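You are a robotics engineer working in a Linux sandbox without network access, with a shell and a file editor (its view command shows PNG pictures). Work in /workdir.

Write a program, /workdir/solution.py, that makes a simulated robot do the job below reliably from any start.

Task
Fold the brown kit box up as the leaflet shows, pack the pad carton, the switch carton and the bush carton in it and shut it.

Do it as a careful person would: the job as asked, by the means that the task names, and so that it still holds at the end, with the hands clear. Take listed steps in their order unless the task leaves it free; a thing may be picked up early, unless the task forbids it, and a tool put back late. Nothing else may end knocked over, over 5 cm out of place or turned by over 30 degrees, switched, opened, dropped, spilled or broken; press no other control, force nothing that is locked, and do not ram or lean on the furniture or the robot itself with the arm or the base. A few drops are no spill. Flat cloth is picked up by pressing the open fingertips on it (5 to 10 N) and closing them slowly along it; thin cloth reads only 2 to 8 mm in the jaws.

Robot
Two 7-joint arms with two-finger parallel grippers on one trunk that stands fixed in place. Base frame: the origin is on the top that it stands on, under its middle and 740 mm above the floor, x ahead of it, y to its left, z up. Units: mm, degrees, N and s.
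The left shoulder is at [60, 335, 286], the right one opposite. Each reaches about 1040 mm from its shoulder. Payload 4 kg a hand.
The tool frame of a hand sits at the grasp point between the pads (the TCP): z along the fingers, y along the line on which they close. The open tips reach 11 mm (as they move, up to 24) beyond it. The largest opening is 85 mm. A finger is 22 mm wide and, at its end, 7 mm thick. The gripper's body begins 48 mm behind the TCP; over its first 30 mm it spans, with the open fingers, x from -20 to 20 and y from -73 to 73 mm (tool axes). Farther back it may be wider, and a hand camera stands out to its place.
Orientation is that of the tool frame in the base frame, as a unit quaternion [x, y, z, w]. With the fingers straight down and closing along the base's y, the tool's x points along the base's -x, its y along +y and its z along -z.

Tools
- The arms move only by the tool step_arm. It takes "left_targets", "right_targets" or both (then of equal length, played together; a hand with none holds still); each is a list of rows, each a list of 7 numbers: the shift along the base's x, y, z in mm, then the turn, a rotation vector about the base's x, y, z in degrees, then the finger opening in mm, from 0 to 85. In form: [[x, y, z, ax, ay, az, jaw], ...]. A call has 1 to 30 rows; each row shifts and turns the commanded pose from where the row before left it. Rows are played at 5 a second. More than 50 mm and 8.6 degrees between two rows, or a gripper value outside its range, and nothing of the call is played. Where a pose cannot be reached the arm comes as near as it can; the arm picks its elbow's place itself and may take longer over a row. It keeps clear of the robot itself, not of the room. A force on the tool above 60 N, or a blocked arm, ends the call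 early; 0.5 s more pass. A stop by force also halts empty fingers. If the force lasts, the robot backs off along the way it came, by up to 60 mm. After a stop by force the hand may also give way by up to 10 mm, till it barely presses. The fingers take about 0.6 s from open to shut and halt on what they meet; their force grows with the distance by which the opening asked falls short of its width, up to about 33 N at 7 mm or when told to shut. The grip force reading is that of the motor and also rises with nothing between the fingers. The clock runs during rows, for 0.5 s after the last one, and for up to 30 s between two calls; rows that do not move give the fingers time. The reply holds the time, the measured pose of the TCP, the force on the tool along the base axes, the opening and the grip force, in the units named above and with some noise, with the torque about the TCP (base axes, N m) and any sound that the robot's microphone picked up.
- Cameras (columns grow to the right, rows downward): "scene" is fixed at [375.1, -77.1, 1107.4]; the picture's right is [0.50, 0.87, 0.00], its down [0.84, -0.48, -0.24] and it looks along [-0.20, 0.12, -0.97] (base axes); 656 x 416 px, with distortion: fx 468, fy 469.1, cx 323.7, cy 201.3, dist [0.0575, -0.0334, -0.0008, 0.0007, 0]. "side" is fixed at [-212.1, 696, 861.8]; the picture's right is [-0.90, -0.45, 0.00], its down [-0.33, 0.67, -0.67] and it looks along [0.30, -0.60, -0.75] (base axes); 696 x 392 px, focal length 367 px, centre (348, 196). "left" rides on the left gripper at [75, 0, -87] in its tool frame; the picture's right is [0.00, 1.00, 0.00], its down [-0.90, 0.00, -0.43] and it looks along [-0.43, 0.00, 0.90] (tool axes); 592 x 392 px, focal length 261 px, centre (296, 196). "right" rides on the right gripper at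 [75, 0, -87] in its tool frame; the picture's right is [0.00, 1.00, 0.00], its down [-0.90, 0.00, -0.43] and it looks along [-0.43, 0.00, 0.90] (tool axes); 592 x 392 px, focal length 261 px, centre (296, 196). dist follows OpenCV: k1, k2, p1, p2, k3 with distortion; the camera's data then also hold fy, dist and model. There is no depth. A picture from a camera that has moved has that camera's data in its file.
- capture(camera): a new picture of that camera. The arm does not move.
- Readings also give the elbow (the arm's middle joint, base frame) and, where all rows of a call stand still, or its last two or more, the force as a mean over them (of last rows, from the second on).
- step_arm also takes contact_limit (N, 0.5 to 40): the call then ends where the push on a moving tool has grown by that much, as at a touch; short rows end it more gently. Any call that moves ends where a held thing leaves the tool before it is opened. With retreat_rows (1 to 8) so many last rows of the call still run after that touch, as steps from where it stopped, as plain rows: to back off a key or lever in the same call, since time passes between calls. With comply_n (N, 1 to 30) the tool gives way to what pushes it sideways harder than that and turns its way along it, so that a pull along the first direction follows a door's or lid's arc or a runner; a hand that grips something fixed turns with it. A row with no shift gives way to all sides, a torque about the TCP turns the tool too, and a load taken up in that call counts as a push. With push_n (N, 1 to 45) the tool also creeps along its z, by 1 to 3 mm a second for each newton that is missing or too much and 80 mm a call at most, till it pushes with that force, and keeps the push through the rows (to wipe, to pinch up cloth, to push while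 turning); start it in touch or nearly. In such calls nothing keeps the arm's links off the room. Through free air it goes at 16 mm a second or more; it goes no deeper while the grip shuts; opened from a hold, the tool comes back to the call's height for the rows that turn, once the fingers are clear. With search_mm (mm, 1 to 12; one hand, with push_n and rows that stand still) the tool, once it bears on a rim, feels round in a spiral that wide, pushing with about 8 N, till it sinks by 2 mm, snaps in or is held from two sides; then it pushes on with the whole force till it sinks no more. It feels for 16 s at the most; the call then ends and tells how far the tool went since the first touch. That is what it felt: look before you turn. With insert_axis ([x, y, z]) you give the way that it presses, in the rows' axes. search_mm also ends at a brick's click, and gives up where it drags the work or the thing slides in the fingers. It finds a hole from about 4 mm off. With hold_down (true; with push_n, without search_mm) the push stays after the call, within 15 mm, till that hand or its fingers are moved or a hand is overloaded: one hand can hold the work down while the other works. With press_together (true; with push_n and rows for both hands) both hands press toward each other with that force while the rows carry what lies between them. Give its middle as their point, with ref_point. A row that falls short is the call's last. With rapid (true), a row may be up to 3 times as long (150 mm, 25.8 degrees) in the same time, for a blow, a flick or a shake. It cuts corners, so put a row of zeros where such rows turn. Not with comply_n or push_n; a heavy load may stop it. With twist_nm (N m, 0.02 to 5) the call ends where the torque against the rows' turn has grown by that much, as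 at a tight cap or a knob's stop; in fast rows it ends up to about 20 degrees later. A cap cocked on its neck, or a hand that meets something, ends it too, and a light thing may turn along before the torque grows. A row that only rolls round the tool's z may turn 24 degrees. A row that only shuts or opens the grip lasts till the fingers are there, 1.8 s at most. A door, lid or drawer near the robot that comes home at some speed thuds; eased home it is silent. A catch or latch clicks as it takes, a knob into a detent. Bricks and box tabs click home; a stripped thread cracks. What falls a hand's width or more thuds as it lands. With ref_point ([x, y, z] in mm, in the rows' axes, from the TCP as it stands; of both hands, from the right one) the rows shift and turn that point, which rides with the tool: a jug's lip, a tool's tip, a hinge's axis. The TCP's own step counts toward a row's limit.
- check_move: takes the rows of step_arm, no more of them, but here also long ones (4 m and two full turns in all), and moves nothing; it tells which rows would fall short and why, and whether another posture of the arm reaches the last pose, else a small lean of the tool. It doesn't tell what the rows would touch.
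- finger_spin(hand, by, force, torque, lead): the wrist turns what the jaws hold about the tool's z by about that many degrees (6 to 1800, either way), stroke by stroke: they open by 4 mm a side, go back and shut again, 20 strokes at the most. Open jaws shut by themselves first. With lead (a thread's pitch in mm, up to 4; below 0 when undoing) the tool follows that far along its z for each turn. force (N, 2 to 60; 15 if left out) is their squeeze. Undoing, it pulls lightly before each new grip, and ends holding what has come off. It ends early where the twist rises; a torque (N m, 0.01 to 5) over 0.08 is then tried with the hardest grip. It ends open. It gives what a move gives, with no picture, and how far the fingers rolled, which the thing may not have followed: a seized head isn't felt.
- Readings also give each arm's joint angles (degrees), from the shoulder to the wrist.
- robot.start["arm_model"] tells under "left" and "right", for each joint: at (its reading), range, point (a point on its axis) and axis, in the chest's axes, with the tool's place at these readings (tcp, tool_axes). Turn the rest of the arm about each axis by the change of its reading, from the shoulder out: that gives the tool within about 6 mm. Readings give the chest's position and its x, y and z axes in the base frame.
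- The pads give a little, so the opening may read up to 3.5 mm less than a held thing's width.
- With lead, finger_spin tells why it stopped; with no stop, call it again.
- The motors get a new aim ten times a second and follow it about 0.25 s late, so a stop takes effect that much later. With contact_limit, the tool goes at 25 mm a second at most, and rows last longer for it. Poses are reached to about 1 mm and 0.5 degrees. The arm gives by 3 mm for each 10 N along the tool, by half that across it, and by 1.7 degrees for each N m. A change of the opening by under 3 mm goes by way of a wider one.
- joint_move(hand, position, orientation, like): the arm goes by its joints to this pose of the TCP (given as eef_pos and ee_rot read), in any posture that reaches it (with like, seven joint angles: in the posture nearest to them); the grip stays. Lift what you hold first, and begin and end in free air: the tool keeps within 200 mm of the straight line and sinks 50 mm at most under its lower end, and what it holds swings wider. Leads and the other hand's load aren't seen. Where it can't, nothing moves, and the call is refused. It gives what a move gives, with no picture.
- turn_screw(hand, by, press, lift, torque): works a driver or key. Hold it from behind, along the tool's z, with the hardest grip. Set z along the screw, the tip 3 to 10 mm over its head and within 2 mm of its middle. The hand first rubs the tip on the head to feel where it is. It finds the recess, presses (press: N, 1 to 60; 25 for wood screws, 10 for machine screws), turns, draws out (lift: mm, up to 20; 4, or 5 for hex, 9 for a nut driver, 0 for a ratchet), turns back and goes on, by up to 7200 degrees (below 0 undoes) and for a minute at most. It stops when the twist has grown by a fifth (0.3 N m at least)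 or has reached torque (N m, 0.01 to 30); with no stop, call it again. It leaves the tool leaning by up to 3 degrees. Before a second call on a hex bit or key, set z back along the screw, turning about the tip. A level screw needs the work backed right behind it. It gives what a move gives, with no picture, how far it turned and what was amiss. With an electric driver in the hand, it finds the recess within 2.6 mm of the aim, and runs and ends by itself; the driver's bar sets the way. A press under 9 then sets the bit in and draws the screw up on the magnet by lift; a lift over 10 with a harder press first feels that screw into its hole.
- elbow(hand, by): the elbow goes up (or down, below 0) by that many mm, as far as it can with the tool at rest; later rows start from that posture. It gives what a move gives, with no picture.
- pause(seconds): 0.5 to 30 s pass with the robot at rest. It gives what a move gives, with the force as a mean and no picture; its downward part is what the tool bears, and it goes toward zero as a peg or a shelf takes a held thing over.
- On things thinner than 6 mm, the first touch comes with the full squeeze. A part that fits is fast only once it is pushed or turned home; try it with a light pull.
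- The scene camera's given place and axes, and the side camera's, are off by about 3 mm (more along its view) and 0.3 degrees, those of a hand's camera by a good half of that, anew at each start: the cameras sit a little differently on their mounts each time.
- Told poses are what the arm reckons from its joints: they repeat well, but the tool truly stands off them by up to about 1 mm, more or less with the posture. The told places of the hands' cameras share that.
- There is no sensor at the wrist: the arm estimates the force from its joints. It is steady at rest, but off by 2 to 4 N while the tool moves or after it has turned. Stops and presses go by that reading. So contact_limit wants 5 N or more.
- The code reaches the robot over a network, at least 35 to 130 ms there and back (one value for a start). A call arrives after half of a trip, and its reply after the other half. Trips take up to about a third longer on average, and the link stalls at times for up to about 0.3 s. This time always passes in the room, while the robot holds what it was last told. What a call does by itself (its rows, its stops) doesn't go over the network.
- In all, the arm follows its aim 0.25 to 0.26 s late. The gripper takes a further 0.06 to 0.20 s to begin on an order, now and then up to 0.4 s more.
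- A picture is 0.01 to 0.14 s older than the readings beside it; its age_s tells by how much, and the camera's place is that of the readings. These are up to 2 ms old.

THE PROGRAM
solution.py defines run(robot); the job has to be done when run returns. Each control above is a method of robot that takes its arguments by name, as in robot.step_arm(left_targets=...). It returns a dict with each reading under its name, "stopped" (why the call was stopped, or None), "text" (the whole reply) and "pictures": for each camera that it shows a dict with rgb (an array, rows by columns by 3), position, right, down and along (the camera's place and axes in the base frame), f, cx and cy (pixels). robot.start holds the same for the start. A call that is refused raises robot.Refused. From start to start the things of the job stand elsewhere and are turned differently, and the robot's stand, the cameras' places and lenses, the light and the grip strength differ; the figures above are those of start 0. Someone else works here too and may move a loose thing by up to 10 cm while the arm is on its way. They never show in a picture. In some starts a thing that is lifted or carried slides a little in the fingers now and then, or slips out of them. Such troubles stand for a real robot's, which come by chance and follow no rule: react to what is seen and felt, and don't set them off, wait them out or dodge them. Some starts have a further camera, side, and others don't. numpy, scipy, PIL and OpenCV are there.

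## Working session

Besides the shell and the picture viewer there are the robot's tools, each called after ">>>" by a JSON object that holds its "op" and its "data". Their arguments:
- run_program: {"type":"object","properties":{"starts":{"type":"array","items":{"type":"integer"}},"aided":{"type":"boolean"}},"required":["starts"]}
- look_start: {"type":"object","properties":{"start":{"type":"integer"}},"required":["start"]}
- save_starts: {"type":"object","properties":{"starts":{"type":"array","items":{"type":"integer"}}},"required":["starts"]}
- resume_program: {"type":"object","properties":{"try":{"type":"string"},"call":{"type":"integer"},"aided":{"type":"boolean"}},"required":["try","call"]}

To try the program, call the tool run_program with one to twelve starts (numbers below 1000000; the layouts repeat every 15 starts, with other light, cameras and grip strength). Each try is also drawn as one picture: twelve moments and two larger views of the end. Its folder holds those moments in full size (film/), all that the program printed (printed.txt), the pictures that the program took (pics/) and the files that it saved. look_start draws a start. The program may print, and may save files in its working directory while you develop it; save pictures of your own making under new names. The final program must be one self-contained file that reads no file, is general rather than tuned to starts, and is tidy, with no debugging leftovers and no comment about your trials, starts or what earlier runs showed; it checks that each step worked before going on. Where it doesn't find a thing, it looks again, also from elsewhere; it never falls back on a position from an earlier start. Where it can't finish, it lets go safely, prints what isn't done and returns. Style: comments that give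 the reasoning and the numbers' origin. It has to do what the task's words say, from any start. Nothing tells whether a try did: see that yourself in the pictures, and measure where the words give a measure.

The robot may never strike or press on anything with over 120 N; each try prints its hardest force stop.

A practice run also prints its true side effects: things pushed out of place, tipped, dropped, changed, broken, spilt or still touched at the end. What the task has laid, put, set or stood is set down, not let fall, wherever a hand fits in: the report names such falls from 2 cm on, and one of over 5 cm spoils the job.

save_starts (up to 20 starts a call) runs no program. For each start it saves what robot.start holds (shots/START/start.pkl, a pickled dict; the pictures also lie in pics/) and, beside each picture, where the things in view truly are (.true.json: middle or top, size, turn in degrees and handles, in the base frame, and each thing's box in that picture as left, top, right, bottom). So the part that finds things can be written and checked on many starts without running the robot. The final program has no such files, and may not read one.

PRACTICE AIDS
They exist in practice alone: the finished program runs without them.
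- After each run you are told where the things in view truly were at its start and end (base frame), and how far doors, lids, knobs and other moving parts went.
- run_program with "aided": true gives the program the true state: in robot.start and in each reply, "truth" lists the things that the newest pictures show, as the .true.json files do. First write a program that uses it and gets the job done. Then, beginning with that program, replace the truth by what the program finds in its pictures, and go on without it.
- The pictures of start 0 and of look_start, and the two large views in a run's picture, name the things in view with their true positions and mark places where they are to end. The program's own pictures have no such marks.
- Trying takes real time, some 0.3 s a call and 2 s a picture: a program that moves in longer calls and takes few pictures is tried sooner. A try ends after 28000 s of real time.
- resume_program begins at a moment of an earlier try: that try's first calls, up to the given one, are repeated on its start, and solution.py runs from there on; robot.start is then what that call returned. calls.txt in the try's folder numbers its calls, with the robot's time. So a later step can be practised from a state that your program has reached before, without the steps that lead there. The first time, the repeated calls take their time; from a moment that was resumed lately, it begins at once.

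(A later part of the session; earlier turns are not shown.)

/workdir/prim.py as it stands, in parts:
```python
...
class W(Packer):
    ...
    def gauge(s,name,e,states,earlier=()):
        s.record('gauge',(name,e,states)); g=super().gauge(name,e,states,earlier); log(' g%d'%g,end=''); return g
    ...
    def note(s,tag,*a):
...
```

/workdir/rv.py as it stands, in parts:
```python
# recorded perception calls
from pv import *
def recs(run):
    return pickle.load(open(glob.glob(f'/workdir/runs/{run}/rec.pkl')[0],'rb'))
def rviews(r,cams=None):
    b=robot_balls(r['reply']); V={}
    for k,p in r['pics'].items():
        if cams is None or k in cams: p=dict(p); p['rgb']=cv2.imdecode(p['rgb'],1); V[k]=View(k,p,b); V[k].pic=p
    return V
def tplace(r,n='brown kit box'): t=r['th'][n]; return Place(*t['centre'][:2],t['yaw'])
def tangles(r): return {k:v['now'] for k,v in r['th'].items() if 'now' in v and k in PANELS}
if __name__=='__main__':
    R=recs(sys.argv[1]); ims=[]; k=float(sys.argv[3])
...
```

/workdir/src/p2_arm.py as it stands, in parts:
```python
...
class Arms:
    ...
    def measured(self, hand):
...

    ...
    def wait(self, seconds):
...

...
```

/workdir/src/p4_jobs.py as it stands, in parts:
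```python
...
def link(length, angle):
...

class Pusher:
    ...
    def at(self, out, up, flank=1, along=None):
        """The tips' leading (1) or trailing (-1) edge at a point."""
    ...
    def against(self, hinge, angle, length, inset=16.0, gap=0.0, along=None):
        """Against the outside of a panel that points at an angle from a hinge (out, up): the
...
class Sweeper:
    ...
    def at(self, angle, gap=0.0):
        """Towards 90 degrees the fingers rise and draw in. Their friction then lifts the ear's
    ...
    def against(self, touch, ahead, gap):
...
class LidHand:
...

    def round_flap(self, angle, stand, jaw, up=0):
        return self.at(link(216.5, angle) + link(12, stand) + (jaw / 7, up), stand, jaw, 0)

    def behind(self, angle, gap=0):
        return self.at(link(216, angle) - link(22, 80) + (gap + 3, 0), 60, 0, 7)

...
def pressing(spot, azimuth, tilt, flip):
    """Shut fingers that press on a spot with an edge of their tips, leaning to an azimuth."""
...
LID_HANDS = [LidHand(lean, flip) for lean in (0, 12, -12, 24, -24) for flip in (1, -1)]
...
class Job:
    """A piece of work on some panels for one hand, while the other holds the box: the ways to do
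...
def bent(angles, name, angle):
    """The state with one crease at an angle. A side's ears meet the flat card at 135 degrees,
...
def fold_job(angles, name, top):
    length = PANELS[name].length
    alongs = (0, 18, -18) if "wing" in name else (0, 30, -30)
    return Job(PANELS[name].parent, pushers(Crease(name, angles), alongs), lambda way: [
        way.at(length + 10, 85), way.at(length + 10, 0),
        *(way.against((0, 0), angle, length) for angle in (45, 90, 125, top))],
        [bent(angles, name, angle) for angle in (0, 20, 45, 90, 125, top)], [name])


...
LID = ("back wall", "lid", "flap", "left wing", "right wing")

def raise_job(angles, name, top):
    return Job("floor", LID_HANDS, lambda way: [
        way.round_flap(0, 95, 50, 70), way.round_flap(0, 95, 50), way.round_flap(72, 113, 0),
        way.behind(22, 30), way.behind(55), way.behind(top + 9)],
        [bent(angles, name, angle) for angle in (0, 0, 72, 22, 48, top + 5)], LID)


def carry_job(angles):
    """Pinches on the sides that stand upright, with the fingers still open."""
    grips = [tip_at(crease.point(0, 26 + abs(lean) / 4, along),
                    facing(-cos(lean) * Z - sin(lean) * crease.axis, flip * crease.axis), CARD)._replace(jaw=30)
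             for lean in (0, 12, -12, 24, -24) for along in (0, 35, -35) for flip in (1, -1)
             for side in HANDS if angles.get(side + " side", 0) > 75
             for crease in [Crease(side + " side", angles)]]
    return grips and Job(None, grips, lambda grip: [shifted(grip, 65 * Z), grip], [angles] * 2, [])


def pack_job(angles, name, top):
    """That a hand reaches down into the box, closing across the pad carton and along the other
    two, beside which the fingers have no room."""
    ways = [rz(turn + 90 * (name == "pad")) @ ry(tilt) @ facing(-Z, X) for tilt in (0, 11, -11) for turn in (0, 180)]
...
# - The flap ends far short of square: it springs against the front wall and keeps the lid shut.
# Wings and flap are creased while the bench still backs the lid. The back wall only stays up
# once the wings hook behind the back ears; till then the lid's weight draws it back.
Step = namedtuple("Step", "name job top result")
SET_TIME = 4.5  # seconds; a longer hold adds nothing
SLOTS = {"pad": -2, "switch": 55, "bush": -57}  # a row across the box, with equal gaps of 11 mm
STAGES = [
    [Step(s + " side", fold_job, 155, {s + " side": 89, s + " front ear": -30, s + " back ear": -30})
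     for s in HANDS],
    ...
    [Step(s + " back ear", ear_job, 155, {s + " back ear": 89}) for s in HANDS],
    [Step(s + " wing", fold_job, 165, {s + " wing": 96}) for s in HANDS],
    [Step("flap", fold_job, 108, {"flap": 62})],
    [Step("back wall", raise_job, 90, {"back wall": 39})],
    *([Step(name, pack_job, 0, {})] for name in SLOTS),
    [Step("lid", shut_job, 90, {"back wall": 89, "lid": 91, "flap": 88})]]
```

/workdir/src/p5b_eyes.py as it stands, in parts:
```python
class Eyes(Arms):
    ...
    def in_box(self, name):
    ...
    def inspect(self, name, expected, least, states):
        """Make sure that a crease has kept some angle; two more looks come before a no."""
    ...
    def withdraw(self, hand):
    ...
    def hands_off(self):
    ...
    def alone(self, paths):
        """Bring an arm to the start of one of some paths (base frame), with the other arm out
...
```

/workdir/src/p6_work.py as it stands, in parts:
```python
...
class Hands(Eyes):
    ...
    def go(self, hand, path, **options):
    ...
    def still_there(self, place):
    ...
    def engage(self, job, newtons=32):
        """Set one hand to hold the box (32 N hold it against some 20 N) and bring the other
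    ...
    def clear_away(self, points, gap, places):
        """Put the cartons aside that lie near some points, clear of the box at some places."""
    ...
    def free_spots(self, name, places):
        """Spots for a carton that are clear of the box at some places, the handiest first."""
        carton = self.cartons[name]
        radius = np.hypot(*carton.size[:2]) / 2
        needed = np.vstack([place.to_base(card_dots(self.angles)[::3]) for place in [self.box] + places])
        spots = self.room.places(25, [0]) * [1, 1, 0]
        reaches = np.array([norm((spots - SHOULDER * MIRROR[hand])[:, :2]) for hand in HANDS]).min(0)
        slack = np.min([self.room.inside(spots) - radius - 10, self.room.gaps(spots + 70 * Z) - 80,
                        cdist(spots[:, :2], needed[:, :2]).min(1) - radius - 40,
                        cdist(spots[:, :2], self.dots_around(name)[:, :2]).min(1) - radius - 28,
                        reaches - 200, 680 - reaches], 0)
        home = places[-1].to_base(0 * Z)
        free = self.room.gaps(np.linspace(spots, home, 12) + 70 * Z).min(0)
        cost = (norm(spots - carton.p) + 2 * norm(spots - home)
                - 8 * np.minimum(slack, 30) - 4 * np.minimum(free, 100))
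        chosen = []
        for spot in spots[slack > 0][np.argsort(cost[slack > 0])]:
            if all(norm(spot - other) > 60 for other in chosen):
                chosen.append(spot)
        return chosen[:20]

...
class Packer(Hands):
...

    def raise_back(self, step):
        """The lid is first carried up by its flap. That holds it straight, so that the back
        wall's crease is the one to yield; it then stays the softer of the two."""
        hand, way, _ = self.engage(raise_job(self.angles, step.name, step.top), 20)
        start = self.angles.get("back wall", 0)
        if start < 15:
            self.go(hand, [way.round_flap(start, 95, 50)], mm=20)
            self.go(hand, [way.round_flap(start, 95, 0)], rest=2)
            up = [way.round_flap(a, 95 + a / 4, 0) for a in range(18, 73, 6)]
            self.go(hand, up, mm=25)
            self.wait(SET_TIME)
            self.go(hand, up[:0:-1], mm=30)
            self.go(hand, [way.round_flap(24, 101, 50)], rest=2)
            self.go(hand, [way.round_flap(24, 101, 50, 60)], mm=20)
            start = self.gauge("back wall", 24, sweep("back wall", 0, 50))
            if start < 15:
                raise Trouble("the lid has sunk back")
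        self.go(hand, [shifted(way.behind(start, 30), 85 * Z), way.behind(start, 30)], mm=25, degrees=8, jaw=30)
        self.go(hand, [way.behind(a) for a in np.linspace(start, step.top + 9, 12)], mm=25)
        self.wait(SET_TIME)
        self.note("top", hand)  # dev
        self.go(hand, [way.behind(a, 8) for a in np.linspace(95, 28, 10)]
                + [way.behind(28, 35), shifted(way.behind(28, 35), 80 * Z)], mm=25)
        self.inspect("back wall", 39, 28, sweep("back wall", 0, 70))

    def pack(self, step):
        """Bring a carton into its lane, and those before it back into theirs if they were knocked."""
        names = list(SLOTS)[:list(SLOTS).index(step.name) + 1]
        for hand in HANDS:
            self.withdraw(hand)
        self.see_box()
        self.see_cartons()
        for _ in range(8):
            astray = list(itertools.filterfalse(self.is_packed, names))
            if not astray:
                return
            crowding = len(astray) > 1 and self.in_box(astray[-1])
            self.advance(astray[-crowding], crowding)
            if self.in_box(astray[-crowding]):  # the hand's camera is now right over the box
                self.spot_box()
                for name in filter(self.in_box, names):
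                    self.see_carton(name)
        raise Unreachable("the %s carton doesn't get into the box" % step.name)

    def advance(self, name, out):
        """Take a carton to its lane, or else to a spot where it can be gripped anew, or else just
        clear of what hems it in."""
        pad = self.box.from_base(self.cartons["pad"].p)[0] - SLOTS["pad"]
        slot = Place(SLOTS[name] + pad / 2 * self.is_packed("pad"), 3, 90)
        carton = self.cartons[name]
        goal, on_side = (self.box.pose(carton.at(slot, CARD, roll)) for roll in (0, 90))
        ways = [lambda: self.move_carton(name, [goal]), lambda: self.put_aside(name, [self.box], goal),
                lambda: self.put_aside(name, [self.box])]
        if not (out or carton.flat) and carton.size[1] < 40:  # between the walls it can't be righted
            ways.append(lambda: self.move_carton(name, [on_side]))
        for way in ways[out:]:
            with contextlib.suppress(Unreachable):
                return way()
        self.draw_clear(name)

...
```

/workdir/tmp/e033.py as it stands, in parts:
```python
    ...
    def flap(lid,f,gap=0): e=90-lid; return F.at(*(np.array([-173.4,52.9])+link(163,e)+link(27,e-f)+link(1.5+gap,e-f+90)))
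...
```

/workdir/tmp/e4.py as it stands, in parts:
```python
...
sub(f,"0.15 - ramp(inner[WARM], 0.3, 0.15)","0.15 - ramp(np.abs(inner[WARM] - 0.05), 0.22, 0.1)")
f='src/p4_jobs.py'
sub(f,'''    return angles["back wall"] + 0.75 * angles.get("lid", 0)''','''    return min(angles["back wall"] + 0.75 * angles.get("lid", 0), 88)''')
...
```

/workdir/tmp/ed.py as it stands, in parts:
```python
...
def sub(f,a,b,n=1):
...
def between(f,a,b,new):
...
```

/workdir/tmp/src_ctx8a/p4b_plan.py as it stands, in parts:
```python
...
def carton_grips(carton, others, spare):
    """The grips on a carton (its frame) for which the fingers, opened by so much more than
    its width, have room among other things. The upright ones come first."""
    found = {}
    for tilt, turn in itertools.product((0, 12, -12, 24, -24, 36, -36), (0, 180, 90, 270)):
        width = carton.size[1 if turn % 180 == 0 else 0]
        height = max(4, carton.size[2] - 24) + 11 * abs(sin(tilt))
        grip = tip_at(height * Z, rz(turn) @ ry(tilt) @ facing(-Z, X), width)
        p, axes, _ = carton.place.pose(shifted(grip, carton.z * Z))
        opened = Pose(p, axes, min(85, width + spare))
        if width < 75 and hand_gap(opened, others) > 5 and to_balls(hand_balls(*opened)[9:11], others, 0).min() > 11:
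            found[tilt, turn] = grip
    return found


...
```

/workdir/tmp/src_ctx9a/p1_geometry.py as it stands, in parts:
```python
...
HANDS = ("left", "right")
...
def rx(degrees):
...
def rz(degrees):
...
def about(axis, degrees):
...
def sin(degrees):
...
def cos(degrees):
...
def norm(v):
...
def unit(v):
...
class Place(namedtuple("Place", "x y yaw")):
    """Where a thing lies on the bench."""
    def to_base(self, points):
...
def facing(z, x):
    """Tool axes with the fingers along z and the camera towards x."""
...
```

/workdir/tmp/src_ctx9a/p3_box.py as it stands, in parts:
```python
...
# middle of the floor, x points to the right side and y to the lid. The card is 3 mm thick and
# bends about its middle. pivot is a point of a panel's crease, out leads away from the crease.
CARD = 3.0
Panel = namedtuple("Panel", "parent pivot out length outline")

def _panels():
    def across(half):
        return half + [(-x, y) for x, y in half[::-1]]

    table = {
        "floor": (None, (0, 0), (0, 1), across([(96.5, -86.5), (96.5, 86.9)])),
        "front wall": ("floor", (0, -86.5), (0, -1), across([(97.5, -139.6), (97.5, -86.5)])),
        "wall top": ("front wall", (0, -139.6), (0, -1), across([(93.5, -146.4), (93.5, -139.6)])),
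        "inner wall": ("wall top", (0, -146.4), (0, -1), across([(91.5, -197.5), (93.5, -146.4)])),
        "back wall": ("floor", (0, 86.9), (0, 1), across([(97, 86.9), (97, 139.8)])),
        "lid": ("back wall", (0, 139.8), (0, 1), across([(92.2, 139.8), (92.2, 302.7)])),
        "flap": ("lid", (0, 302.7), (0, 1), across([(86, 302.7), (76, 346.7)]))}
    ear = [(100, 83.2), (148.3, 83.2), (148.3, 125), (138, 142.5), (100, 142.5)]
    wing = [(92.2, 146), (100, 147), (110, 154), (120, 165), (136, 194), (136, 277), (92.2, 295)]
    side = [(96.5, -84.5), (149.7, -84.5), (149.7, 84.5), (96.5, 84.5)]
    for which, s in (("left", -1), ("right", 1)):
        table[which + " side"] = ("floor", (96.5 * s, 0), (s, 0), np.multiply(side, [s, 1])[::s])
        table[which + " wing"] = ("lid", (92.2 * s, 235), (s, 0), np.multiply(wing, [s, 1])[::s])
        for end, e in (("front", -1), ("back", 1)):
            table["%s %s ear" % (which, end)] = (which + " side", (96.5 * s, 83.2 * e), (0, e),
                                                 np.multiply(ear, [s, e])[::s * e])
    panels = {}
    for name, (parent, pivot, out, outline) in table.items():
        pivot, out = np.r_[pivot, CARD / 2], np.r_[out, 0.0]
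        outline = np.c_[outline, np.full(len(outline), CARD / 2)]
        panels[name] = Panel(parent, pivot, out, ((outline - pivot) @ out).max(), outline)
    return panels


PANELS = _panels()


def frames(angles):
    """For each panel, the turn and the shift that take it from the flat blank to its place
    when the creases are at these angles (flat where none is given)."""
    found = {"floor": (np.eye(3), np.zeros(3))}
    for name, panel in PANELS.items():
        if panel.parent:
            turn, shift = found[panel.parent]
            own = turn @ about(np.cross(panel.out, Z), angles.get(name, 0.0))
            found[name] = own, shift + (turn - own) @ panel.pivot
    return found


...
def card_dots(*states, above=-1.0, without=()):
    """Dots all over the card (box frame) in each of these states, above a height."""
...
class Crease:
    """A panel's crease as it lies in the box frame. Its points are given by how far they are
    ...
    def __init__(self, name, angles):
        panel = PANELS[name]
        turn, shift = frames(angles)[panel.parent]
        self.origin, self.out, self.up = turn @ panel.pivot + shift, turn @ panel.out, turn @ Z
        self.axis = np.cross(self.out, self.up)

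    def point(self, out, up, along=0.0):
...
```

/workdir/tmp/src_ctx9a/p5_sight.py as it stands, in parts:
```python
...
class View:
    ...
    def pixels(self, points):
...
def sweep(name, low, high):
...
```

```bash
cd /workdir && sed -n '1,372p' src/p5_sight.py
```

```text
# ---------------------------------------------------------------- seeing

def robot_balls(reply):
    """Closely set balls over the whole robot, to blank it out of the pictures."""
    rods = [(a, b, r, r) for a, b, r in STAND]
    links = [(0, 4), (4, 8), (8, 13), (13, 10), (10, 9), (14, 14), (15, 15), (16, 17),
             (18, 20), (20, 22), (22, 9), (20, 9), (19, 21), (21, 23), (23, 9), (21, 9)]
    for hand in HANDS:
        balls = arm_balls(hand, reply[hand + "_joint angles"], np.clip(reply[hand + "_width"], 0, 85))
        rods += [(balls[i], balls[j], RADII[i] + 2, RADII[j] + 2) for i, j in links]
        rods += [(tip, tip + 7 * unit(balls[9] - balls[10]), 14, 14) for tip in balls[TIPS]]
    return np.vstack([np.linspace([*a, ra], [*b, rb], int(2 * norm(np.subtract(b, a)) / ra) + 2)
                      for a, b, ra, rb in rods])


class View:
    """A picture as logarithms of lightness, warmth (red over blue) and greenness, whose steps
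    across an edge depend neither on the light nor on the camera's colour cast. What the robot
    hides is blank (NaN)."""

    def __init__(self, camera, picture, robot):
        self.camera, self.position = camera, np.array(picture["position"], float)
        self.axes = np.array([picture[key] for key in ("right", "down", "along")], float)
        self.given, self.cast = (self.position, self.axes), np.zeros(3, np.float32)
        self.focal = picture["f"], picture.get("fy") or picture["f"]
        self.centre = picture["cx"], picture["cy"]
        self.dist = picture.get("dist")
        rgb = cv2.GaussianBlur(np.asarray(picture["rgb"], np.float32), (0, 0), 0.6)
        r, g, b = np.log(rgb + 8).transpose(2, 0, 1)
        self.colours = np.dstack([(r + 2 * g + b) / 4, r - b, 2 * g - r - b])
        height, width = r.shape
        rows, columns = np.mgrid[1:height:4, 1:width:4]
        rays = unit(np.dstack([(columns - self.centre[0]) / self.focal[0],
                               (rows - self.centre[1]) / self.focal[1], np.ones(rows.shape)]) @ self.axes)
        middles = robot[:, :3] - self.position
        grazing = norm(middles) ** 2 - robot[:, 3] ** 2
        hidden = (rays @ middles[grazing > 0].T > np.sqrt(grazing[grazing > 0])).any(-1)
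        self.colours[cv2.resize(hidden.astype(np.float32), (width, height)) > 0.3] = np.nan

    def correct(self, error, cast):
        """Allow for the camera's shift (mm) and turn (degrees) on its mount, in its own axes."""
        position, axes = self.given
        self.position, self.axes, self.cast = position + error[:3] @ axes, about(error[3:], -1) @ axes, cast
        return self

    def pixels(self, points):
        x, y, z = np.moveaxis(((points - self.position) @ self.axes.T).astype(np.float32), -1, 0)
        depth = np.maximum(z, 1e-3)
        x, y = x / depth, y / depth
        if self.dist is not None:
            k1, k2, p1, p2, k3 = map(float, self.dist)
            x, y = np.clip(x, -3, 3), np.clip(y, -3, 3)
            r2 = np.minimum(x * x + y * y, 1.8)  # the series holds inside the picture only
            k = 1 + r2 * (k1 + r2 * (k2 + r2 * k3)) + 2 * p1 * y + 2 * p2 * x
            x, y = x * k + p2 * r2, y * k + p1 * r2
        return np.stack([self.focal[0] * x + self.centre[0], self.focal[1] * y + self.centre[1]], -1)

    def past(self, outlines, point):
        """A copy in which those of some flat outlines are blank that stand before a point."""
        view = copy.copy(self)
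        hidden = np.zeros(self.colours.shape[:2], np.uint8)
        for outline in outlines:
            sides = np.subtract([self.position, point], outline[0]) @ np.cross(*np.diff(outline[:3], axis=0))
            if sides.prod() < 0 and ((outline - self.position) @ self.axes[2]).min() > 10:
                cv2.fillPoly(hidden, [self.pixels(outline).round().astype(np.int32)], 1)
        view.colours = np.where(cv2.dilate(hidden, None, iterations=2)[..., None], np.float32("nan"), self.colours)
        return view

    def read(self, points):
        """The colours at an array (rows, columns) of points."""
        return cv2.remap(self.colours, self.pixels(points).astype(np.float32), None, cv2.INTER_LINEAR,
                         borderValue=(np.nan,) * 3) - self.cast


# Things are found by their edges. A Sighting holds points of a thing's edges (in its own frame)
# that a view should show, the directions that lead across them out of the thing, and a test that
# scores the colours inside against those outside from 0 to 1.
Sighting = namedtuple("Sighting", "view points across test")
LIGHT, WARM, GREEN = (np.s_[..., k] for k in range(3))


# The colours as read from pictures (warmth, greenness): bench 0.05, 0.05; card 0.5, 0.1; the
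# room's floor 0.35, 0.1; pad carton -0.1, 0.8; bush carton 1.2, 0.9; the cartons' stripe -0.7.
def warmer(inner, outer):
    return ramp(inner[WARM] - outer[WARM], 0.03, 0.33) * ramp(inner[GREEN], 0.45, 0.3)


def greyer(inner, outer):
    redder = (outer[WARM] - outer[GREEN]) - (inner[WARM] - inner[GREEN])
    return ramp(redder + (inner - outer)[LIGHT] / 6, 0.03, 0.2) * ramp(np.abs(inner[WARM] - 0.05), 0.3, 0.15)


def unlike(inner, outer):
    return ramp(norm(inner - outer), 0.04, 0.3)


def cut_edge(inner, outer):
    return unlike(inner, outer) * ramp(inner[WARM], 0.12, 0.3)


def overhang(inner, outer):
    """Beyond the bench lies the room's floor, which has nearly the card's colour."""
    return np.maximum(warmer(inner, outer), cut_edge(inner, outer))


def marks(sighting, places, width):
    """Each edge point's score (NaN if unseen) with the thing at each of some places. The colours
    are read so many mm to either side, or 1.3 pixels if that is more."""
    view, points, across, test = sighting
    places = np.atleast_2d(places)
    turn, shift = np.swapaxes(rz(places[:, 2]), 1, 2), (places * [1, 1, 0])[:, None]
    points, across = points @ turn + shift, across @ turn
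    across *= np.maximum(width, 1.3 * norm(points - view.position) / view.focal[0])[..., None]
    return test(view.read(points - across), view.read(points + across))


def total(sightings, places, width):
    return sum(np.concatenate([np.nansum(marks(sighting, part, width) - 0.15, 1)
                               for part in np.array_split(places, len(places) // 4000 + 1)])
               for sighting in sightings if len(sighting.points)) + np.zeros(len(places))


def settle(sightings, place, first, last, lever):
    """Climb to the best place nearby, in steps that halve from first to last (mm)."""
    around = np.array(list(itertools.product((0, -1, 1), repeat=3))) * [1, 1, np.degrees(1 / lever)]
    place, step = np.array(place, float), first
    while step >= last:
        for _ in range(6):
            k = np.argmax(total(sightings, place + step * around, 1.5 * step))
            place += step * around[k]
            if k == 0:
                break
        step /= 2
    return Place(place[0], place[1], wrap(place[2]))


def search(sightings, places, step, last, lever):
    """The best of the few best in a grid of places, once each has been settled."""
    score, found = total(sightings, places, 0.7 * step), []
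    for _ in range(5):
        best = places[np.argmax(score)]
        found.append(settle(sightings, best, step / 2, last, lever))
        score[(norm((places - best)[:, :2]) < 2.5 * step) & (np.abs(wrap(places - best)[:, 2]) < 20)] = -1e9
    return found[np.argmax(total(sightings, np.array(found), 1.5 * last))]


def quality(sightings, place, width):
    """How many of the edge points are in sight, and their mean score."""
    score = np.concatenate([[]] + [marks(s, place, width)[0] for s in sightings if len(s.points)])
    score = score[~np.isnan(score)]
    return len(score), score.mean() if len(score) else 0.0


def is_seen(sightings, place, width=3):
    """Things score 0.5 and more where they are, and chance edges up to 0.25."""
    count, mean = quality(sightings, place, width)
    return count >= 16 and mean > 0.25 + 1.4 / np.sqrt(count)


def rim(corners, step):
    """Points round a level, anticlockwise outline, with the outward direction at each."""
    corners = np.asarray(corners, float)
    found = [(a + (b - a) * (k + 0.5) / n, np.cross(unit(b - a), Z))
             for a, b in zip(corners, np.roll(corners, -1, 0))
             for n in [int(norm(b - a) / step + 0.5)] for k in range(n)]
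    return tuple(np.array(column) for column in zip(*found))


def within_reach(step, yaws):
    places = grid(np.arange(-900, 901, step), np.arange(-900, 901, step), yaws)
    return places[norm(places[:, :2]) < 900]


def find_bench(views, leaflet):
    """The bench's top, with y to its back. The camera post stands on it, and so does the
    leaflet, which faces the front."""
    places = within_reach(40, leaflet.yaw + np.arange(-42, 43, 3))
    for spot in (np.zeros(3), leaflet.to_base(100 * Y)):
        local = np.einsum("nji,nj->ni", rz(places[:, 2]), spot - places * [1, 1, 0])
        places = places[(2 * np.abs(local[:, :2]) < BENCH).all(1)]
    sightings = [Sighting(view, *rim(oblong(*BENCH), 40), greyer) for view in views]
    place = search(sightings, places, 40, 4, 500)
    return place if is_seen(sightings, place, 15) else None


def find_leaflet(views):
    """The leaflet, by its brown drawings. Its board is 420 by 300 mm and leans back by 28
    degrees; its frame lies under the middle of its lower edge, with y to the back."""
    drawings = [(x, y, 42, 29) for x in (-152, -50, 50, 150) for y in (141, 227)]
    drawings += [(-150, 50, 42, 32), (-24, 50, 52, 36), (129, 47, 42, 38)]
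    board = rx(62).T
    ring = np.array([rz(a) @ X for a in range(0, 360, 60)])
    points = np.vstack([[x, y, 0] + ring * [a, b, 0] for x, y, a, b in drawings]) @ board
    sightings = [Sighting(view, points, np.tile(ring @ board, (len(drawings), 1)), warmer) for view in views]
    place = search(sightings, within_reach(30, np.arange(0, 360, 9)), 30, 7, 150)
    return place if is_seen(sightings, place, 15) else None


def _free(name, points):
    """Which points of a panel's rim lie on a cut edge rather than on a crease."""
    creased = [name] * (name != "floor") + [other for other, panel in PANELS.items() if panel.parent == name]
    return np.all([np.abs((points - PANELS[other].pivot) @ PANELS[other].out) > 2 for other in creased], 0)


RIMS = {name: (points, out, _free(name, points)) for name, panel in PANELS.items()
        for points, out in [rim(panel.outline, 5)]}


def card_depth(eye, rays, posed):
    """How far each ray goes till it meets the card."""
    depth = np.full(len(rays), np.inf)
    for name, (turn, shift) in posed.items():
        start, way, outline = (eye - shift) @ turn, rays @ turn, PANELS[name].outline
        t = (CARD / 2 - start[2]) / (way[:, 2] + 1e-12)
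        out = unit(np.cross(np.roll(outline, -1, 0) - outline, Z))
        inside = ((start + t[:, None] * way) @ out.T < (outline * out).sum(1) + 1).all(1)
        depth = np.where(inside & (t > 0), np.minimum(depth, t), depth)
    return depth


def box_sightings(view, room, place, angles, names=PANELS):
    """What a view should show of some panels: their outline against the bench and beyond it,
    and their cut edges in front of other card."""
    eye, posed = place.from_base(view.position), frames(angles)
    points, out, face, free = (np.concatenate(column) for column in zip(*(
        (points @ turn.T + shift, out @ turn.T, 0 * out + turn[:, 2], free)
        for (points, out, free), (turn, shift) in ((RIMS[name], posed[name]) for name in names))))
    rays = unit(points - eye)
    across = unit(np.cross(np.cross(face, out), rays))
    across *= np.sign((across * out).sum(1))[:, None]
    seen = card_depth(eye, rays, posed) > norm(points - eye) - 6
    points = points + CARD / 2 * np.sign((across * face).sum(1))[:, None] * face
    bare = np.isinf(card_depth(eye, unit(points + 4 * across - eye), posed))
    x, y, _ = (points - rays * (points[:, 2:] - CARD) / np.minimum(rays[:, 2:], -1e-3)).T
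    free = free & ~bare & ~((np.abs(np.abs(x) - 53) < 22) & (np.abs(y + 80) < 6))  # a slot would mislead
    off = room.inside(place.to_base(np.c_[x, y, 0 * x])) < 0
    return [Sighting(view, points[seen & part], across[seen & part], test)
            for part, test in ((bare & ~off, warmer), (bare & off, overhang), (free, cut_edge))]


def thinned(sightings, every):
    return [s._replace(points=s.points[::every], across=s.across[::every]) for s in sightings]


def find_blank(views, room):
    sightings = thinned([box_sightings(view, room, room.bench, {})[0] for view in views], 5)
    place = search(sightings, room.places(30, np.arange(0, 360, 6)), 30, 1.5, 200)
    return place if is_seen(sightings, place, 6) else None


def family(name):
    return [name] + [kin for child, panel in PANELS.items() if panel.parent == name for kin in family(child)]


def firm_panels(angles, doubtful=()):
    """The panels that tell where the box is: those that are flat or stand square."""
    loose = [name for name in PANELS if angles.get(name) and ("ear" in name or abs(angles[name] - 90) > 8)]
    return [name for name in PANELS if not any(name in family(other) for other in [*loose, *doubtful])]


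def track(sightings, place, step, lever):
    """Where a thing now is that lay at a place: close by, unless it fits well, and far better,
    within the 100 mm by which someone may have moved it."""
    near = settle(sightings, place, step / 3, step / 25, lever)
    shifts, turns = np.arange(-130, 131, step), np.degrees(step / lever) * np.arange(-6, 7)
    far = search(thinned(sightings, lever // 50 + 1), place + grid(shifts, shifts, turns), step, step / 17, lever)
    scores = total(sightings, np.array([near, far]), step / 5)
    better = scores[1] > 1.2 * max(scores[0], 0) + lever / 8
    return far if better and is_seen(sightings, far) else near


def sweep(name, low, high):
    return [{name: angle} for angle in range(low, high, 2)]


def crease_scores(views, room, place, angles, states):
    """How well the pictures agree with each of some states of a few creases: the panels' edges
    speak for a state, bare bench where card should be against it. Near cameras count most."""
    def covered(inner, outer):
        return 0.15 - ramp(np.abs(inner[WARM] - 0.05), 0.22, 0.1)

    names = sorted({kin for name in states[0] for kin in family(name)
                    if kin in states[0] or not ("ear" in kin and angles.get(kin))})
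    scores = np.zeros(len(states))
    for k, state in enumerate(states):
        posed = frames({**angles, **state})
        faces = np.vstack([(0.7 * DOTS[name][::2] + 0.3 * DOTS[name].mean(0)) @ posed[name][0].T + posed[name][1]
                           for name in names])
        for view in views:
            sightings = box_sightings(view, room, place, {**angles, **state}, names)
            sightings.append(Sighting(view, faces, 0 * faces, covered))
            weight = min(1, 300 / norm(view.position - place.to_base(faces.mean(0))))
            scores[k] += weight * total(sightings, np.array([place]), 1.2)[0]
    return scores


def edge_equations(sighting, place, pixels):
    """Measure how far the card's outline lies from where it is expected, within so many pixels.
    Returns those offsets, their uncertainty (a pixel and 1 mm, as neighbours share their errors)
    and how they change with the box's place and with the camera's error."""
    view = sighting.view
    points, across = place.to_base(sighting.points), sighting.across @ rz(place.yaw).T
    pixel = np.abs((points - view.position) @ view.axes[2]) / view.focal[0]
    steps = np.arange(-pixels - 1.5, pixels + 1.6, 0.5)[:, None] * pixel
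    colours = view.read(points + steps[..., None] * across)
    drop = np.nan_to_num((colours[:-6] - colours[6:])[WARM] * warmer(colours[:-6], colours[6:]))
    weight = np.maximum(drop - 0.6 * drop.max(0), 0) + 1e-9
    offset = (weight * steps[3:-3]).sum(0) / weight.sum(0)
    clear = (drop.max(0) > 0.12) & ~np.isnan(colours).any((0, 2))
    turns = [np.radians(np.cross(points - pivot, across)) for pivot in (place.to_base(0 * Z), view.position)]
    slopes = np.hstack([across[:, :2], turns[0][:, 2:], -across @ view.axes.T, -turns[1] @ view.axes.T])
    return offset[clear], 1 + pixel[clear], slopes[clear]


class Cameras:
    """How the cameras truly sit, and their colour casts. Their errors are learnt, as in a Kalman filter, from the way
    in which they disagree about the box; that brings 3 to 10 mm down to about 1."""

    def __init__(self, cameras):
        self.part = {camera: np.arange(3, 9) + 6 * k for k, camera in enumerate(cameras)}
        moving = np.array([camera in HANDS for camera in cameras])
        given = np.repeat([3.0, 0.3], 3)  # from the robot's description; 60 % of it on a hand
        self.spread = np.diag(np.r_[0, 0, 0, np.kron(np.where(moving, 0.6, 1.2), given)] ** 2)
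        # The box may have been nudged since the last look, and an arm's error varies with its posture.
        self.drift = np.diag(np.r_[6, 6, 2, np.kron(np.where(moving, 0.08, 0.01), given)] ** 2)
        self.state = np.zeros(len(self.drift))
        self.casts = {camera: np.zeros(3, np.float32) for camera in cameras}

    def correct(self, view):
        return view.correct(self.state[self.part[view.camera]], self.casts[view.camera])

    def balance(self, views, bare):
        """Learn the casts from some points of bare bench."""
        for camera, cast in self.casts.items():
            colours = np.vstack([view.read(bare[None])[0] + view.cast for view in views if view.camera == camera])
            if np.isfinite(colours[LIGHT]).sum() > 30:
                cast[1:] = np.nanmedian(colours, 0)[1:] - 0.05

    def fit(self, sightings, place):
        """The box's exact place, given a rough one."""
        self.state[:3] = place
        before, trust = self.state.copy(), np.linalg.inv(self.spread + self.drift)
        for pixels in (8, 6, 4, 3, 3):
            normal, pull = trust.copy(), trust @ (before - self.state)
            for sighting in sightings:
                view = self.correct(sighting.view)
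                if sighting.test is not cut_edge and len(sighting.points):
                    offset, sigma, slopes = edge_equations(sighting, Place(*self.state[:3]), pixels)
                    weighted = slopes.T / (sigma ** 2 + (5 * offset / pixels) ** 2)  # strays count less
                    part = np.r_[:3, self.part[view.camera]]
                    normal[np.ix_(part, part)] += weighted @ slopes
                    pull[part] += weighted @ offset
            self.state += np.linalg.solve(normal, pull)
        self.spread = np.linalg.inv(normal)
        return Place(*self.state[:3])


# The cartons' sizes, and how well a colour matches each. All have a blue stripe at one end.
Looks = namedtuple("Looks", "size colour")
CARTONS = {
    "pad": Looks((78, 56, 19), lambda c: ramp(c[GREEN] - np.maximum(c[WARM], 0), 0.15, 0.45)),
    "switch": Looks((70, 36, 26), lambda c: ramp(np.abs(c[WARM] - 0.05) + np.abs(c[GREEN]), 0.45, 0.3)),
    "bush": Looks((58, 32, 20), lambda c: ramp(np.minimum(c[WARM] - 0.3, c[GREEN]), 0.25, 0.5))}


def carton_edge(name, inner, outer):
    step = 0.7 * unlike(inner, outer) + 0.3 * ramp(norm(inner - outer), 0.3, 0.9)
    if name == "switch":  # as grey as the bench, but lighter
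        step = ramp((inner - outer)[LIGHT] + np.abs(inner - outer)[WARM], 0.04, 0.3)
    return CARTONS[name].colour(inner) * step
```

```bash
cd /workdir && ls tmp | grep -i leaf; ls runs | head -8; ls runs/001*/pics runs/002*/pics | head -40; cat tmp/mm.txt; cat tmp/m_{0..14}.txt | cut -c1-200; sed -n '/^def rect/,/^def /p' vis.py
```

```text
002_start7
003_start0
004_start9
005_start2
006_start2
007_start2
008_start2
009_start2
runs/002_start7/pics:
000_left.json
000_left.png
000_right.json
000_right.png
000_scene.json
000_scene.png
000_side.json
000_side.png
002_left.json
002_left.png
004_left.json
004_left.png
007_left.json
007_left.png
009_left.json
009_left.png
011_left.json
011_left.png
0 L0 . M217,78,177  pad switch bush.... M109,141,240 ........ switch. bush M129,99,235 .[848s cpu199]415 calls 228 MB
1 L1 .lesi 0.3 M426,436,129  pad switch..... M276,322,356  bush.........[607s cpu93]301 calls 216 MB
2 L2 . M222,-90,1 .... M143,-130,312 ..lebaea 0.3...... switch. bush M190,-130,-2 .[688s cpu170]343 calls 164 MB
3 L3  M408,479,136  pad switch bush..... M266,329,321 ......... bush.[661s cpu72]317 calls 214 MB
4 L4 Traceback (most recent call last):
  File "/workdir/mock.py", line 63, in <module>
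    print(i,'L%d'%(i%15),end=' '); m=M(Fake(i)); m.survey(i)
                                       ~~~~^^^
  File "/workdir/mock.py", line 8, in __init__
    s.start=pickle.load(open(f'/workdir/shots/{j}/start.pkl','rb')); s.q={h:np.array(s.start[h+'_joint angles']) for h in HANDS}
                        ~~~~^^^^^^^^^^^^^^^^^^^^^^^^^^^^^^^^^^^^^^
FileNotFoundError: [Errno 2] No such file or directory: '/workdir/shots/4/start.pkl'
5 L5 . M367,542,151  switch bush.... M323,365,337  pad..........[620s cpu100]305 calls 220 MB
6 L6 . M501,407,461  pad switch bush.....ribaea 0.2Trying again, as the right arm would touch something.
 M479,381,441 . M343,360,401 ........ M295,388,366 .[681s cpu138]343 calls 235 MB
7 L7 ...... M266,370,396 .........[548s cpu40]267 calls 163 MB
8 L8 . M240,173,-13 ..... M260,-61,-2  switch bush.........[648s cpu119]325 calls 219 MB
9 L9 . M264,187,0 ..... M144,122,240    ! withdraw:201 rows room67 arm67 j17 miss17 q6 10
 bush........Traceback (most recent call last):
  File "/workdir/mock.py", line 64, in <module>
    try: m.work(); m.note('step','E N D'); print(m.robot.calls,'calls',__import__('resource').getrusage(0).ru_maxrss//1000,'MB')
         ~~~~~~^^
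  File "/workdir/src/p6_work.py", line 518, in work
    doers[step.job](step)
    ~~~~~~~~~~~~~~~^^^^^^
  File "/workdir/src/p6_work.py", line 448, in pack
    self.advance(astray[-crowding], crowding)
                        ^^^^^^^^^
TypeError: The numpy boolean negative, the `-` operator, is not supported, use the `~` operator or the logical_not function instead.
10 L10 . M215,-92,2  pad switch bush...lefrea 0.2.11 L11 ...... M284,374,392 ........ M284,374,392 .[561s cpu50]277 calls 192 MB
12 L12 .
===== 13
| risi l2 1.0 
 MOVE [206, 135, -12] [239, 171, -15] 49 | lesi r16 1.0 | rifrea r2 1.0 | lefrea r1 0.5 | frwa r8 1.0 | ribaea r0 1.0 
 MOVE [239, 171, -15] [237, 5, -12] 160 C switch l [284, -283, 60] | lebaea r2 1.0 | riwi l4 1.0 | lewi r28 0.9 | fl l8 1.0 | bawa l6 1.0 | pa C pad l [235, 8, 78] | sw C switch l [291, -2, 78] | bu C

===== 14
| lesi r9 1.0    ! make_way:59 hop room0 arm0 j45 miss0 q6 57

 MOVE [259, 337, 135] [336, 463, 165] 323 C switch l [452, 755, 110] C bush l [628, 436, -79] | risi l8 1.0 | lefrea l0 1.0 | rifrea l8 1.0 | frwa l0 1.0 | lebaea r20 1.0 | ribaea r27 0.6 | lewi l29 0
 MOVE [336, 463, 165] [390, 469, 420] 285 C pad l [629, 578, -11] | bawa l6 0.8 | pa C pad l [387, 468, -29] | sw C switch l [415, 518, 150] | bu C bush l [360, 420, -29] | li l1 0.7 [652s cpu68] END 
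def rect(c,org,ex,ey,w,h):
    j,i=np.meshgrid(np.arange(w),np.arange(h))
    P=np.array(org,float)+j[...,None]*np.array(ex)+i[...,None]*np.array(ey)
    uv=proj(c,P).astype(np.float32)
    return cv2.remap(c['rgb'],uv[...,0],uv[...,1],cv2.INTER_CUBIC)[...,::-1].copy()
def sheet(ims,n,out):ls: cannot access 'runs/001*/pics': No such file or directory
```

```bash
cd /workdir && cat > tmp/e1.py <<'EOF'
import sys; sys.path.insert(0,'/workdir')
from ed import *
sub('src/p6_work.py','''            self.advance(astray[-crowding], crowding)
            if self.in_box(astray[-crowding]):  #''','''            moved = astray[-1] if crowding else astray[0]
            self.advance(moved, crowding)
            if self.in_box(moved):  #''')
sub('src/p6_work.py','for way in ways[out:]:','for way in ways[1:] if out else ways:')
EOF
python3 tmp/e1.py; cat > tmp/t.py <<'EOF'
import sys; sys.path.insert(0,'/workdir')
from rv import *
L=Place(427.5,187.5,-126.0); board=rx(62).T
j,i=np.meshgrid(np.linspace(-225,225,1000),np.linspace(315,-15,733))
P=L.to_base(np.dstack([j,i,0*j])@board)
best=None
for r in recs('046_start52'):
    for k,p in r['pics'].items():
        if k not in HANDS: continue
        d=P[::60,::60].reshape(-1,3)-p['position']; z=d@p['along']; x=d@p['right']/z*p['f']; y=d@p['down']/z*p['f']
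        ok=(z>0)&(abs(x)<296)&(y>-196)&(y<40)
        n=rz(L.yaw)@rx(62)@Z
        s=(ok*np.maximum(0,-unit(d)@n)/norm(d)**2).sum()*ok.mean()**3
        if best is None or s>best[0]: best=s,r,k
s,r,k=best; v=rviews(r,[k])[k]; print(r['n'],k)
cv2.imwrite('/workdir/tmp/a.jpg',cv2.remap(v.pic['rgb'],v.pixels(P).astype(np.float32),None,cv2.INTER_CUBIC)[...,::-1])
EOF
./py tmp/t.py; ls runs/002_start7/pics | grep png
```

```text
11 right
000_left.png
000_right.png
000_scene.png
000_side.png
002_left.png
004_left.png
007_left.png
009_left.png
011_left.png
```

View /workdir/tmp/a.jpg

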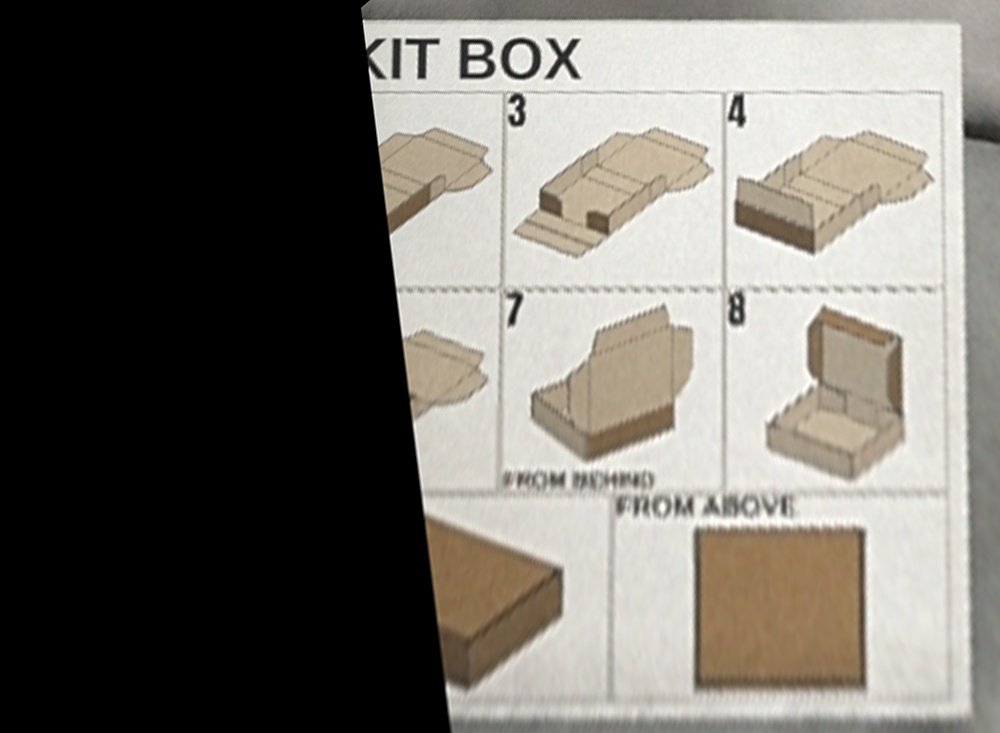

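```bash
cd /workdir && kill -- -$(cat /tmp/bash_jobs.1000/54b3fd76ab13/pid) 2>/dev/null; cp -r src tmp/src_ctx9b && cp prim.py tmp/prim_ctx9b.py; cat > tmp/e1.py <<'EOF'
import sys; sys.path.insert(0,'/workdir')
from ed import *
f='src/p3_box.py'
sub(f,'''out leads away from the crease.
''','''out leads away from the crease.
# The box can rock on the crease between floor and back wall, so their angles count from the bench.
''')
sub(f,'"floor": (None, (0, 0), (0, 1),','"floor": (None, (0, 86.9), (0, -1),')
sub(f,'"back wall": ("floor",','"back wall": (None,')
sub(f,'''PANELS = _panels()
''','''PANELS = _panels()
UNMOVED = np.eye(3), np.zeros(3)
''')
between(f,'''    found = {"floor": (np.eye''','''    return found''','''    found = {}
    for name, panel in PANELS.items():
        turn, shift = found.get(panel.parent, UNMOVED)
        own = turn @ about(np.cross(panel.out, Z), angles.get(name, 0.0))
        found[name] = own, shift + (turn - own) @ panel.pivot
''')
sub(f,'frames(angles)[panel.parent]','frames(angles).get(panel.parent, UNMOVED)')
sub('src/p5_sight.py','[name] * (name != "floor") + [other','[name] + [other')
f='src/p4_jobs.py'
between(f,'    def round_flap','    def behind','''    def round_flap(self, angle, jaw, up=0):
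        """Round the flap with the lid at an angle. Open fingers stay higher, clear of the bench;
        on the way up, the hand draws the flap straight again."""
        stand = np.interp(angle, (30, 96), (60, 96))
        return self.at(link(216.5, angle) + link(13 + jaw / 6, stand) + link(up, 72), stand, jaw, 0)

''')
sub(f,'''        *(way.against((0, 0), angle, length) for angle in (45, 90, 125, top))],
        [bent(angles, name, angle) for angle in (0, 20, 45, 90, 125, top)], [name])''','''        *(way.against((0, 0), angle, length) for angle in bends)],
        [bent(angles, name, angle) for angle in (0, 20, *bends)], [name])''')
sub(f,'''    length = PANELS[name].length
    alongs''','''    length, bends = PANELS[name].length, np.minimum((45, 90, 125, top), top)
    alongs''')
between(f,'def raise_job','def carry_job','''def raise_job(angles, name, top):
    return Job("floor", LID_HANDS, lambda way: [
        way.round_flap(0, 64, 70), way.round_flap(0, 64), way.round_flap(30, 0), way.round_flap(60, 0),
        way.round_flap(top, 0), way.round_flap(42, 50, 45)],
        [bent(angles, name, angle) for angle in (0, 0, 30, 60, top, 42)], LID)


def rock_job(angles, name, top):
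    """Shut fingers go round the back crease and raise one of the panels there by pushing the
    other half of the box down: the lid by its face, the body by its front wall. The halves
    nearly balance, so the box goes over gently and stays either way up."""
    radius, bearings = (170, (62, 44, 26, 8)) if name == "floor" else (158, (92, 110, 128, 146))
    spots = [Crease("back wall", {}).point(*link(radius, a)) for a in bearings]
    ways = [(azimuth, tilt, flip) for tilt in (8, 25) for azimuth in range(0, 360, 30) for flip in (1, -1)]
    tilts = (0, 0, 14, 45) if name == "floor" else (45, 45, 33, 0)
    return Job(None, ways, lambda way: [pressing(spot, *way) for spot in spots],
               [{**angles, "floor": tilt, "back wall": 45 - tilt} for tilt in tilts], [])


''')
sub(f,'facing(-cos(lean) * Z - sin(lean) * crease.axis, flip * crease.axis), CARD)._replace(jaw=30)','facing(-cos(lean) * crease.up - sin(lean) * crease.axis, flip * crease.axis), CARD)._replace(jaw=30)')
between(f,'# Wings and flap are creased while','Step = namedtuple','''# - Flat card can't be gripped, so the flap is turned up a little as a handle for the back wall.
# - Wings and flap can only be creased with the bench behind the lid. For that the box is rocked
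#   onto its lid, and back afterwards.
# - The back wall only stays upright once the wings hook behind the back ears.
''')
between(f,'''    [Step(s + " wing", fold_job''','''    *([Step(name, pack_job''','''    [HANDLE],
    [Step("back wall", raise_job, 96, {"back wall": 39, "flap": 13})],
    [ONTO_LID],
    [Step(s + " wing", fold_job, 165, {s + " wing": 96}) for s in HANDS],
    [Step("flap", fold_job, 108, {"flap": 62})],
    [Step("back wall", rock_job, 0, {"floor": 0, "back wall": 39})],
''')
sub(f,'STAGES = [\n','''HANDLE = Step("flap", fold_job, 60, {"flap": 33})
ONTO_LID = Step("floor", rock_job, 0, {"floor": 42, "back wall": 0})
STAGES = [
''')
f='src/p6_work.py'
between(f,'    def raise_back','    def pack','''    def raise_back(self, step):
        """The lid is carried up by its flap. That holds it straight, so that the back wall's
        crease is the one to yield; it then stays the softer of the two."""
        hand, way, _ = self.engage(raise_job(self.angles, step.name, step.top), 20)
        start = self.angles.get("back wall", 0)
        self.go(hand, [way.round_flap(start, 64, 70), way.round_flap(start, 64)], mm=20)
        self.go(hand, [way.round_flap(start, 0)], rest=2)
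        self.note("pinch", hand, self.measured(hand).jaw)  # dev
        self.go(hand, [way.round_flap(a, 0) for a in np.linspace(start, step.top, 17)], mm=25)
        self.wait(SET_TIME)
        self.note("top", hand)  # dev
        self.go(hand, [way.round_flap(a, 0) for a in np.linspace(step.top, 42, 10)], mm=30)
        self.go(hand, [way.round_flap(42, 50)], rest=2)
        self.go(hand, [way.round_flap(42, 50, 45)], mm=20)
        self.angles.update(step.result)
        try:
            self.inspect("back wall", 39, 28, sweep("back wall", 0, 70))
        finally:
            if self.gauge("flap", 13, sweep("flap", 0, 50)) < 24 and self.angles["back wall"] < 8:
                self.stages.insert(0, [HANDLE])

    def rock(self, step):
        job = rock_job(self.angles, step.name, step.top)
        self.hands_off()
        self.clear_away(self.box.to_base(job.card), 8, [self.box])
        place, paths = self.box, [path for path, merit in zip(job.paths, job.merit) if merit > 0]
        hand, k = self.alone([list(map(place.pose, path)) for path in paths])
        self.still_there(place)
        self.go(hand, paths[k], mm=10, rest=3)
        self.withdraw(hand)
        self.angles.update(step.result)
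        states = [{"floor": max(a, 0), "back wall": max(-a, 0)} for a in range(-60, 61) if abs(a) > 20]
        self.inspect(step.name, step.result[step.name], 25, states)

''')
sub(f,'''        needed = np.vstack([place.to_base(card_dots(self.angles)[::3]) for place in [self.box] + places])''','''        spread = card_dots({**self.angles, "floor": 0})[::3]
        needed = np.vstack([place.to_base(spread) for place in [self.box] + places])''')
EOF
python3 tmp/e1.py; grep -nE " (lewi|riwi) " runs/046_start46/log.txt | cut -c1-80; sed -n 28,70p mock.py
```

```text
10:#244 t391 lewi [283, 372, 41] l18 h101 0.6 g20 | top F[-1,-1,7] g96 C bush l 
11:#302 t478 riwi [282, 366, 39] l12 h101 0.8 g22 | top F[1,-1,3] g96
        tr,miss=follow(h,[s.q[h]],P+P[-1:]*2); s.q[h]=tr[-1,0]; s.jaw[h]=rows[-1][6]; s.t+=.2*len(rows)+.65; s.check(h,tr[:,0],'rows',miss[0])
        return s.rep()
    def joint_move(s,hand,position,orientation,like):
        s.check(hand,np.linspace(s.q[hand],like,10),'hop'); s.q[hand]=np.array(like); s.t+=2.3; return s.rep()
class M(Packer):
    def survey(s,i):
        s.room=s.robot.room; th=truth(i%15 if i%15!=4 else 19); b=th['brown kit box']; s.box=Place(*b['centre'][:2],b['yaw']); s.t0=time.process_time(); s.look_round(130)
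        for n in CARTONS: t=th[n+' carton']; s.cartons[n]=s.lying(n,Place(*t['centre'][:2],t['yaw']))
    def see_box(s,*a,**k): pass
    def views(s,*a): return []
    def gauge(s,n,e,*a): s.angles[n]=e; return e
    def spot_box(s,*a): s.box=Place(*(s.box+s.robot.rng.normal(0,[1.5,1.5,.5]))); return True
    def see_cartons(s): pass
    def see_carton(s,*a): pass
    def holds(s,*a): return True
    is_laden=holds
    def note(s,tag,*a):
        if tag=='retry': pickle.dump((tuple(s.room.bench),s.room.blocks,tuple(s.box),s.angles,{k:tuple(c) for k,c in s.cartons.items()},s.robot.q),open('tmp/retry%s.pkl'%sys.argv[1],'wb'))
        if tag=='press': s.clicks+=2
        for w in s.robot.warn: print('   !',w)
        s.robot.warn=[]
        r=lambda p:[int(x) for x in p]
        if tag=='step': s.st=''.join(w[:2] for w in a[0].split()); print(f'[{s.robot.t:.0f}s cpu{time.process_time()-s.t0:.0f}]' if a[0]=='E N D' else '.',end='')
        if tag=='plan' and a[1]<.35: print(s.st,'%.1f'%a[1],end='')
        if tag=='move': print(' M%d,%d,%d'%tuple(a[0]),end=' ')
        if tag=='carton' and a[2].p[2]<a[2].half+1: print(' '+a[0],end='')
        sys.stdout.flush()
_way=Room.way
def way(s,*a):
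    t=time.time(); w=_way(s,*a)
    if w is None or time.time()-t>3: os.makedirs('tmp/ways',exist_ok=True); pickle.dump((tuple(s.bench),s.blocks,a),open('tmp/ways/%s_%d.pkl'%(sys.argv[1],time.time()%1e5),'wb'))
    return w
Room.way=way
if __name__=='__main__':
  for i in map(int,sys.argv[1:]):
    print(i,'L%d'%(i%15),end=' '); m=M(Fake(i)); m.survey(i)
    try: m.work(); m.note('step','E N D'); print(m.robot.calls,'calls',__import__('resource').getrusage(0).ru_maxrss//1000,'MB')
    except Trouble as e: print('FAILED',e)
```

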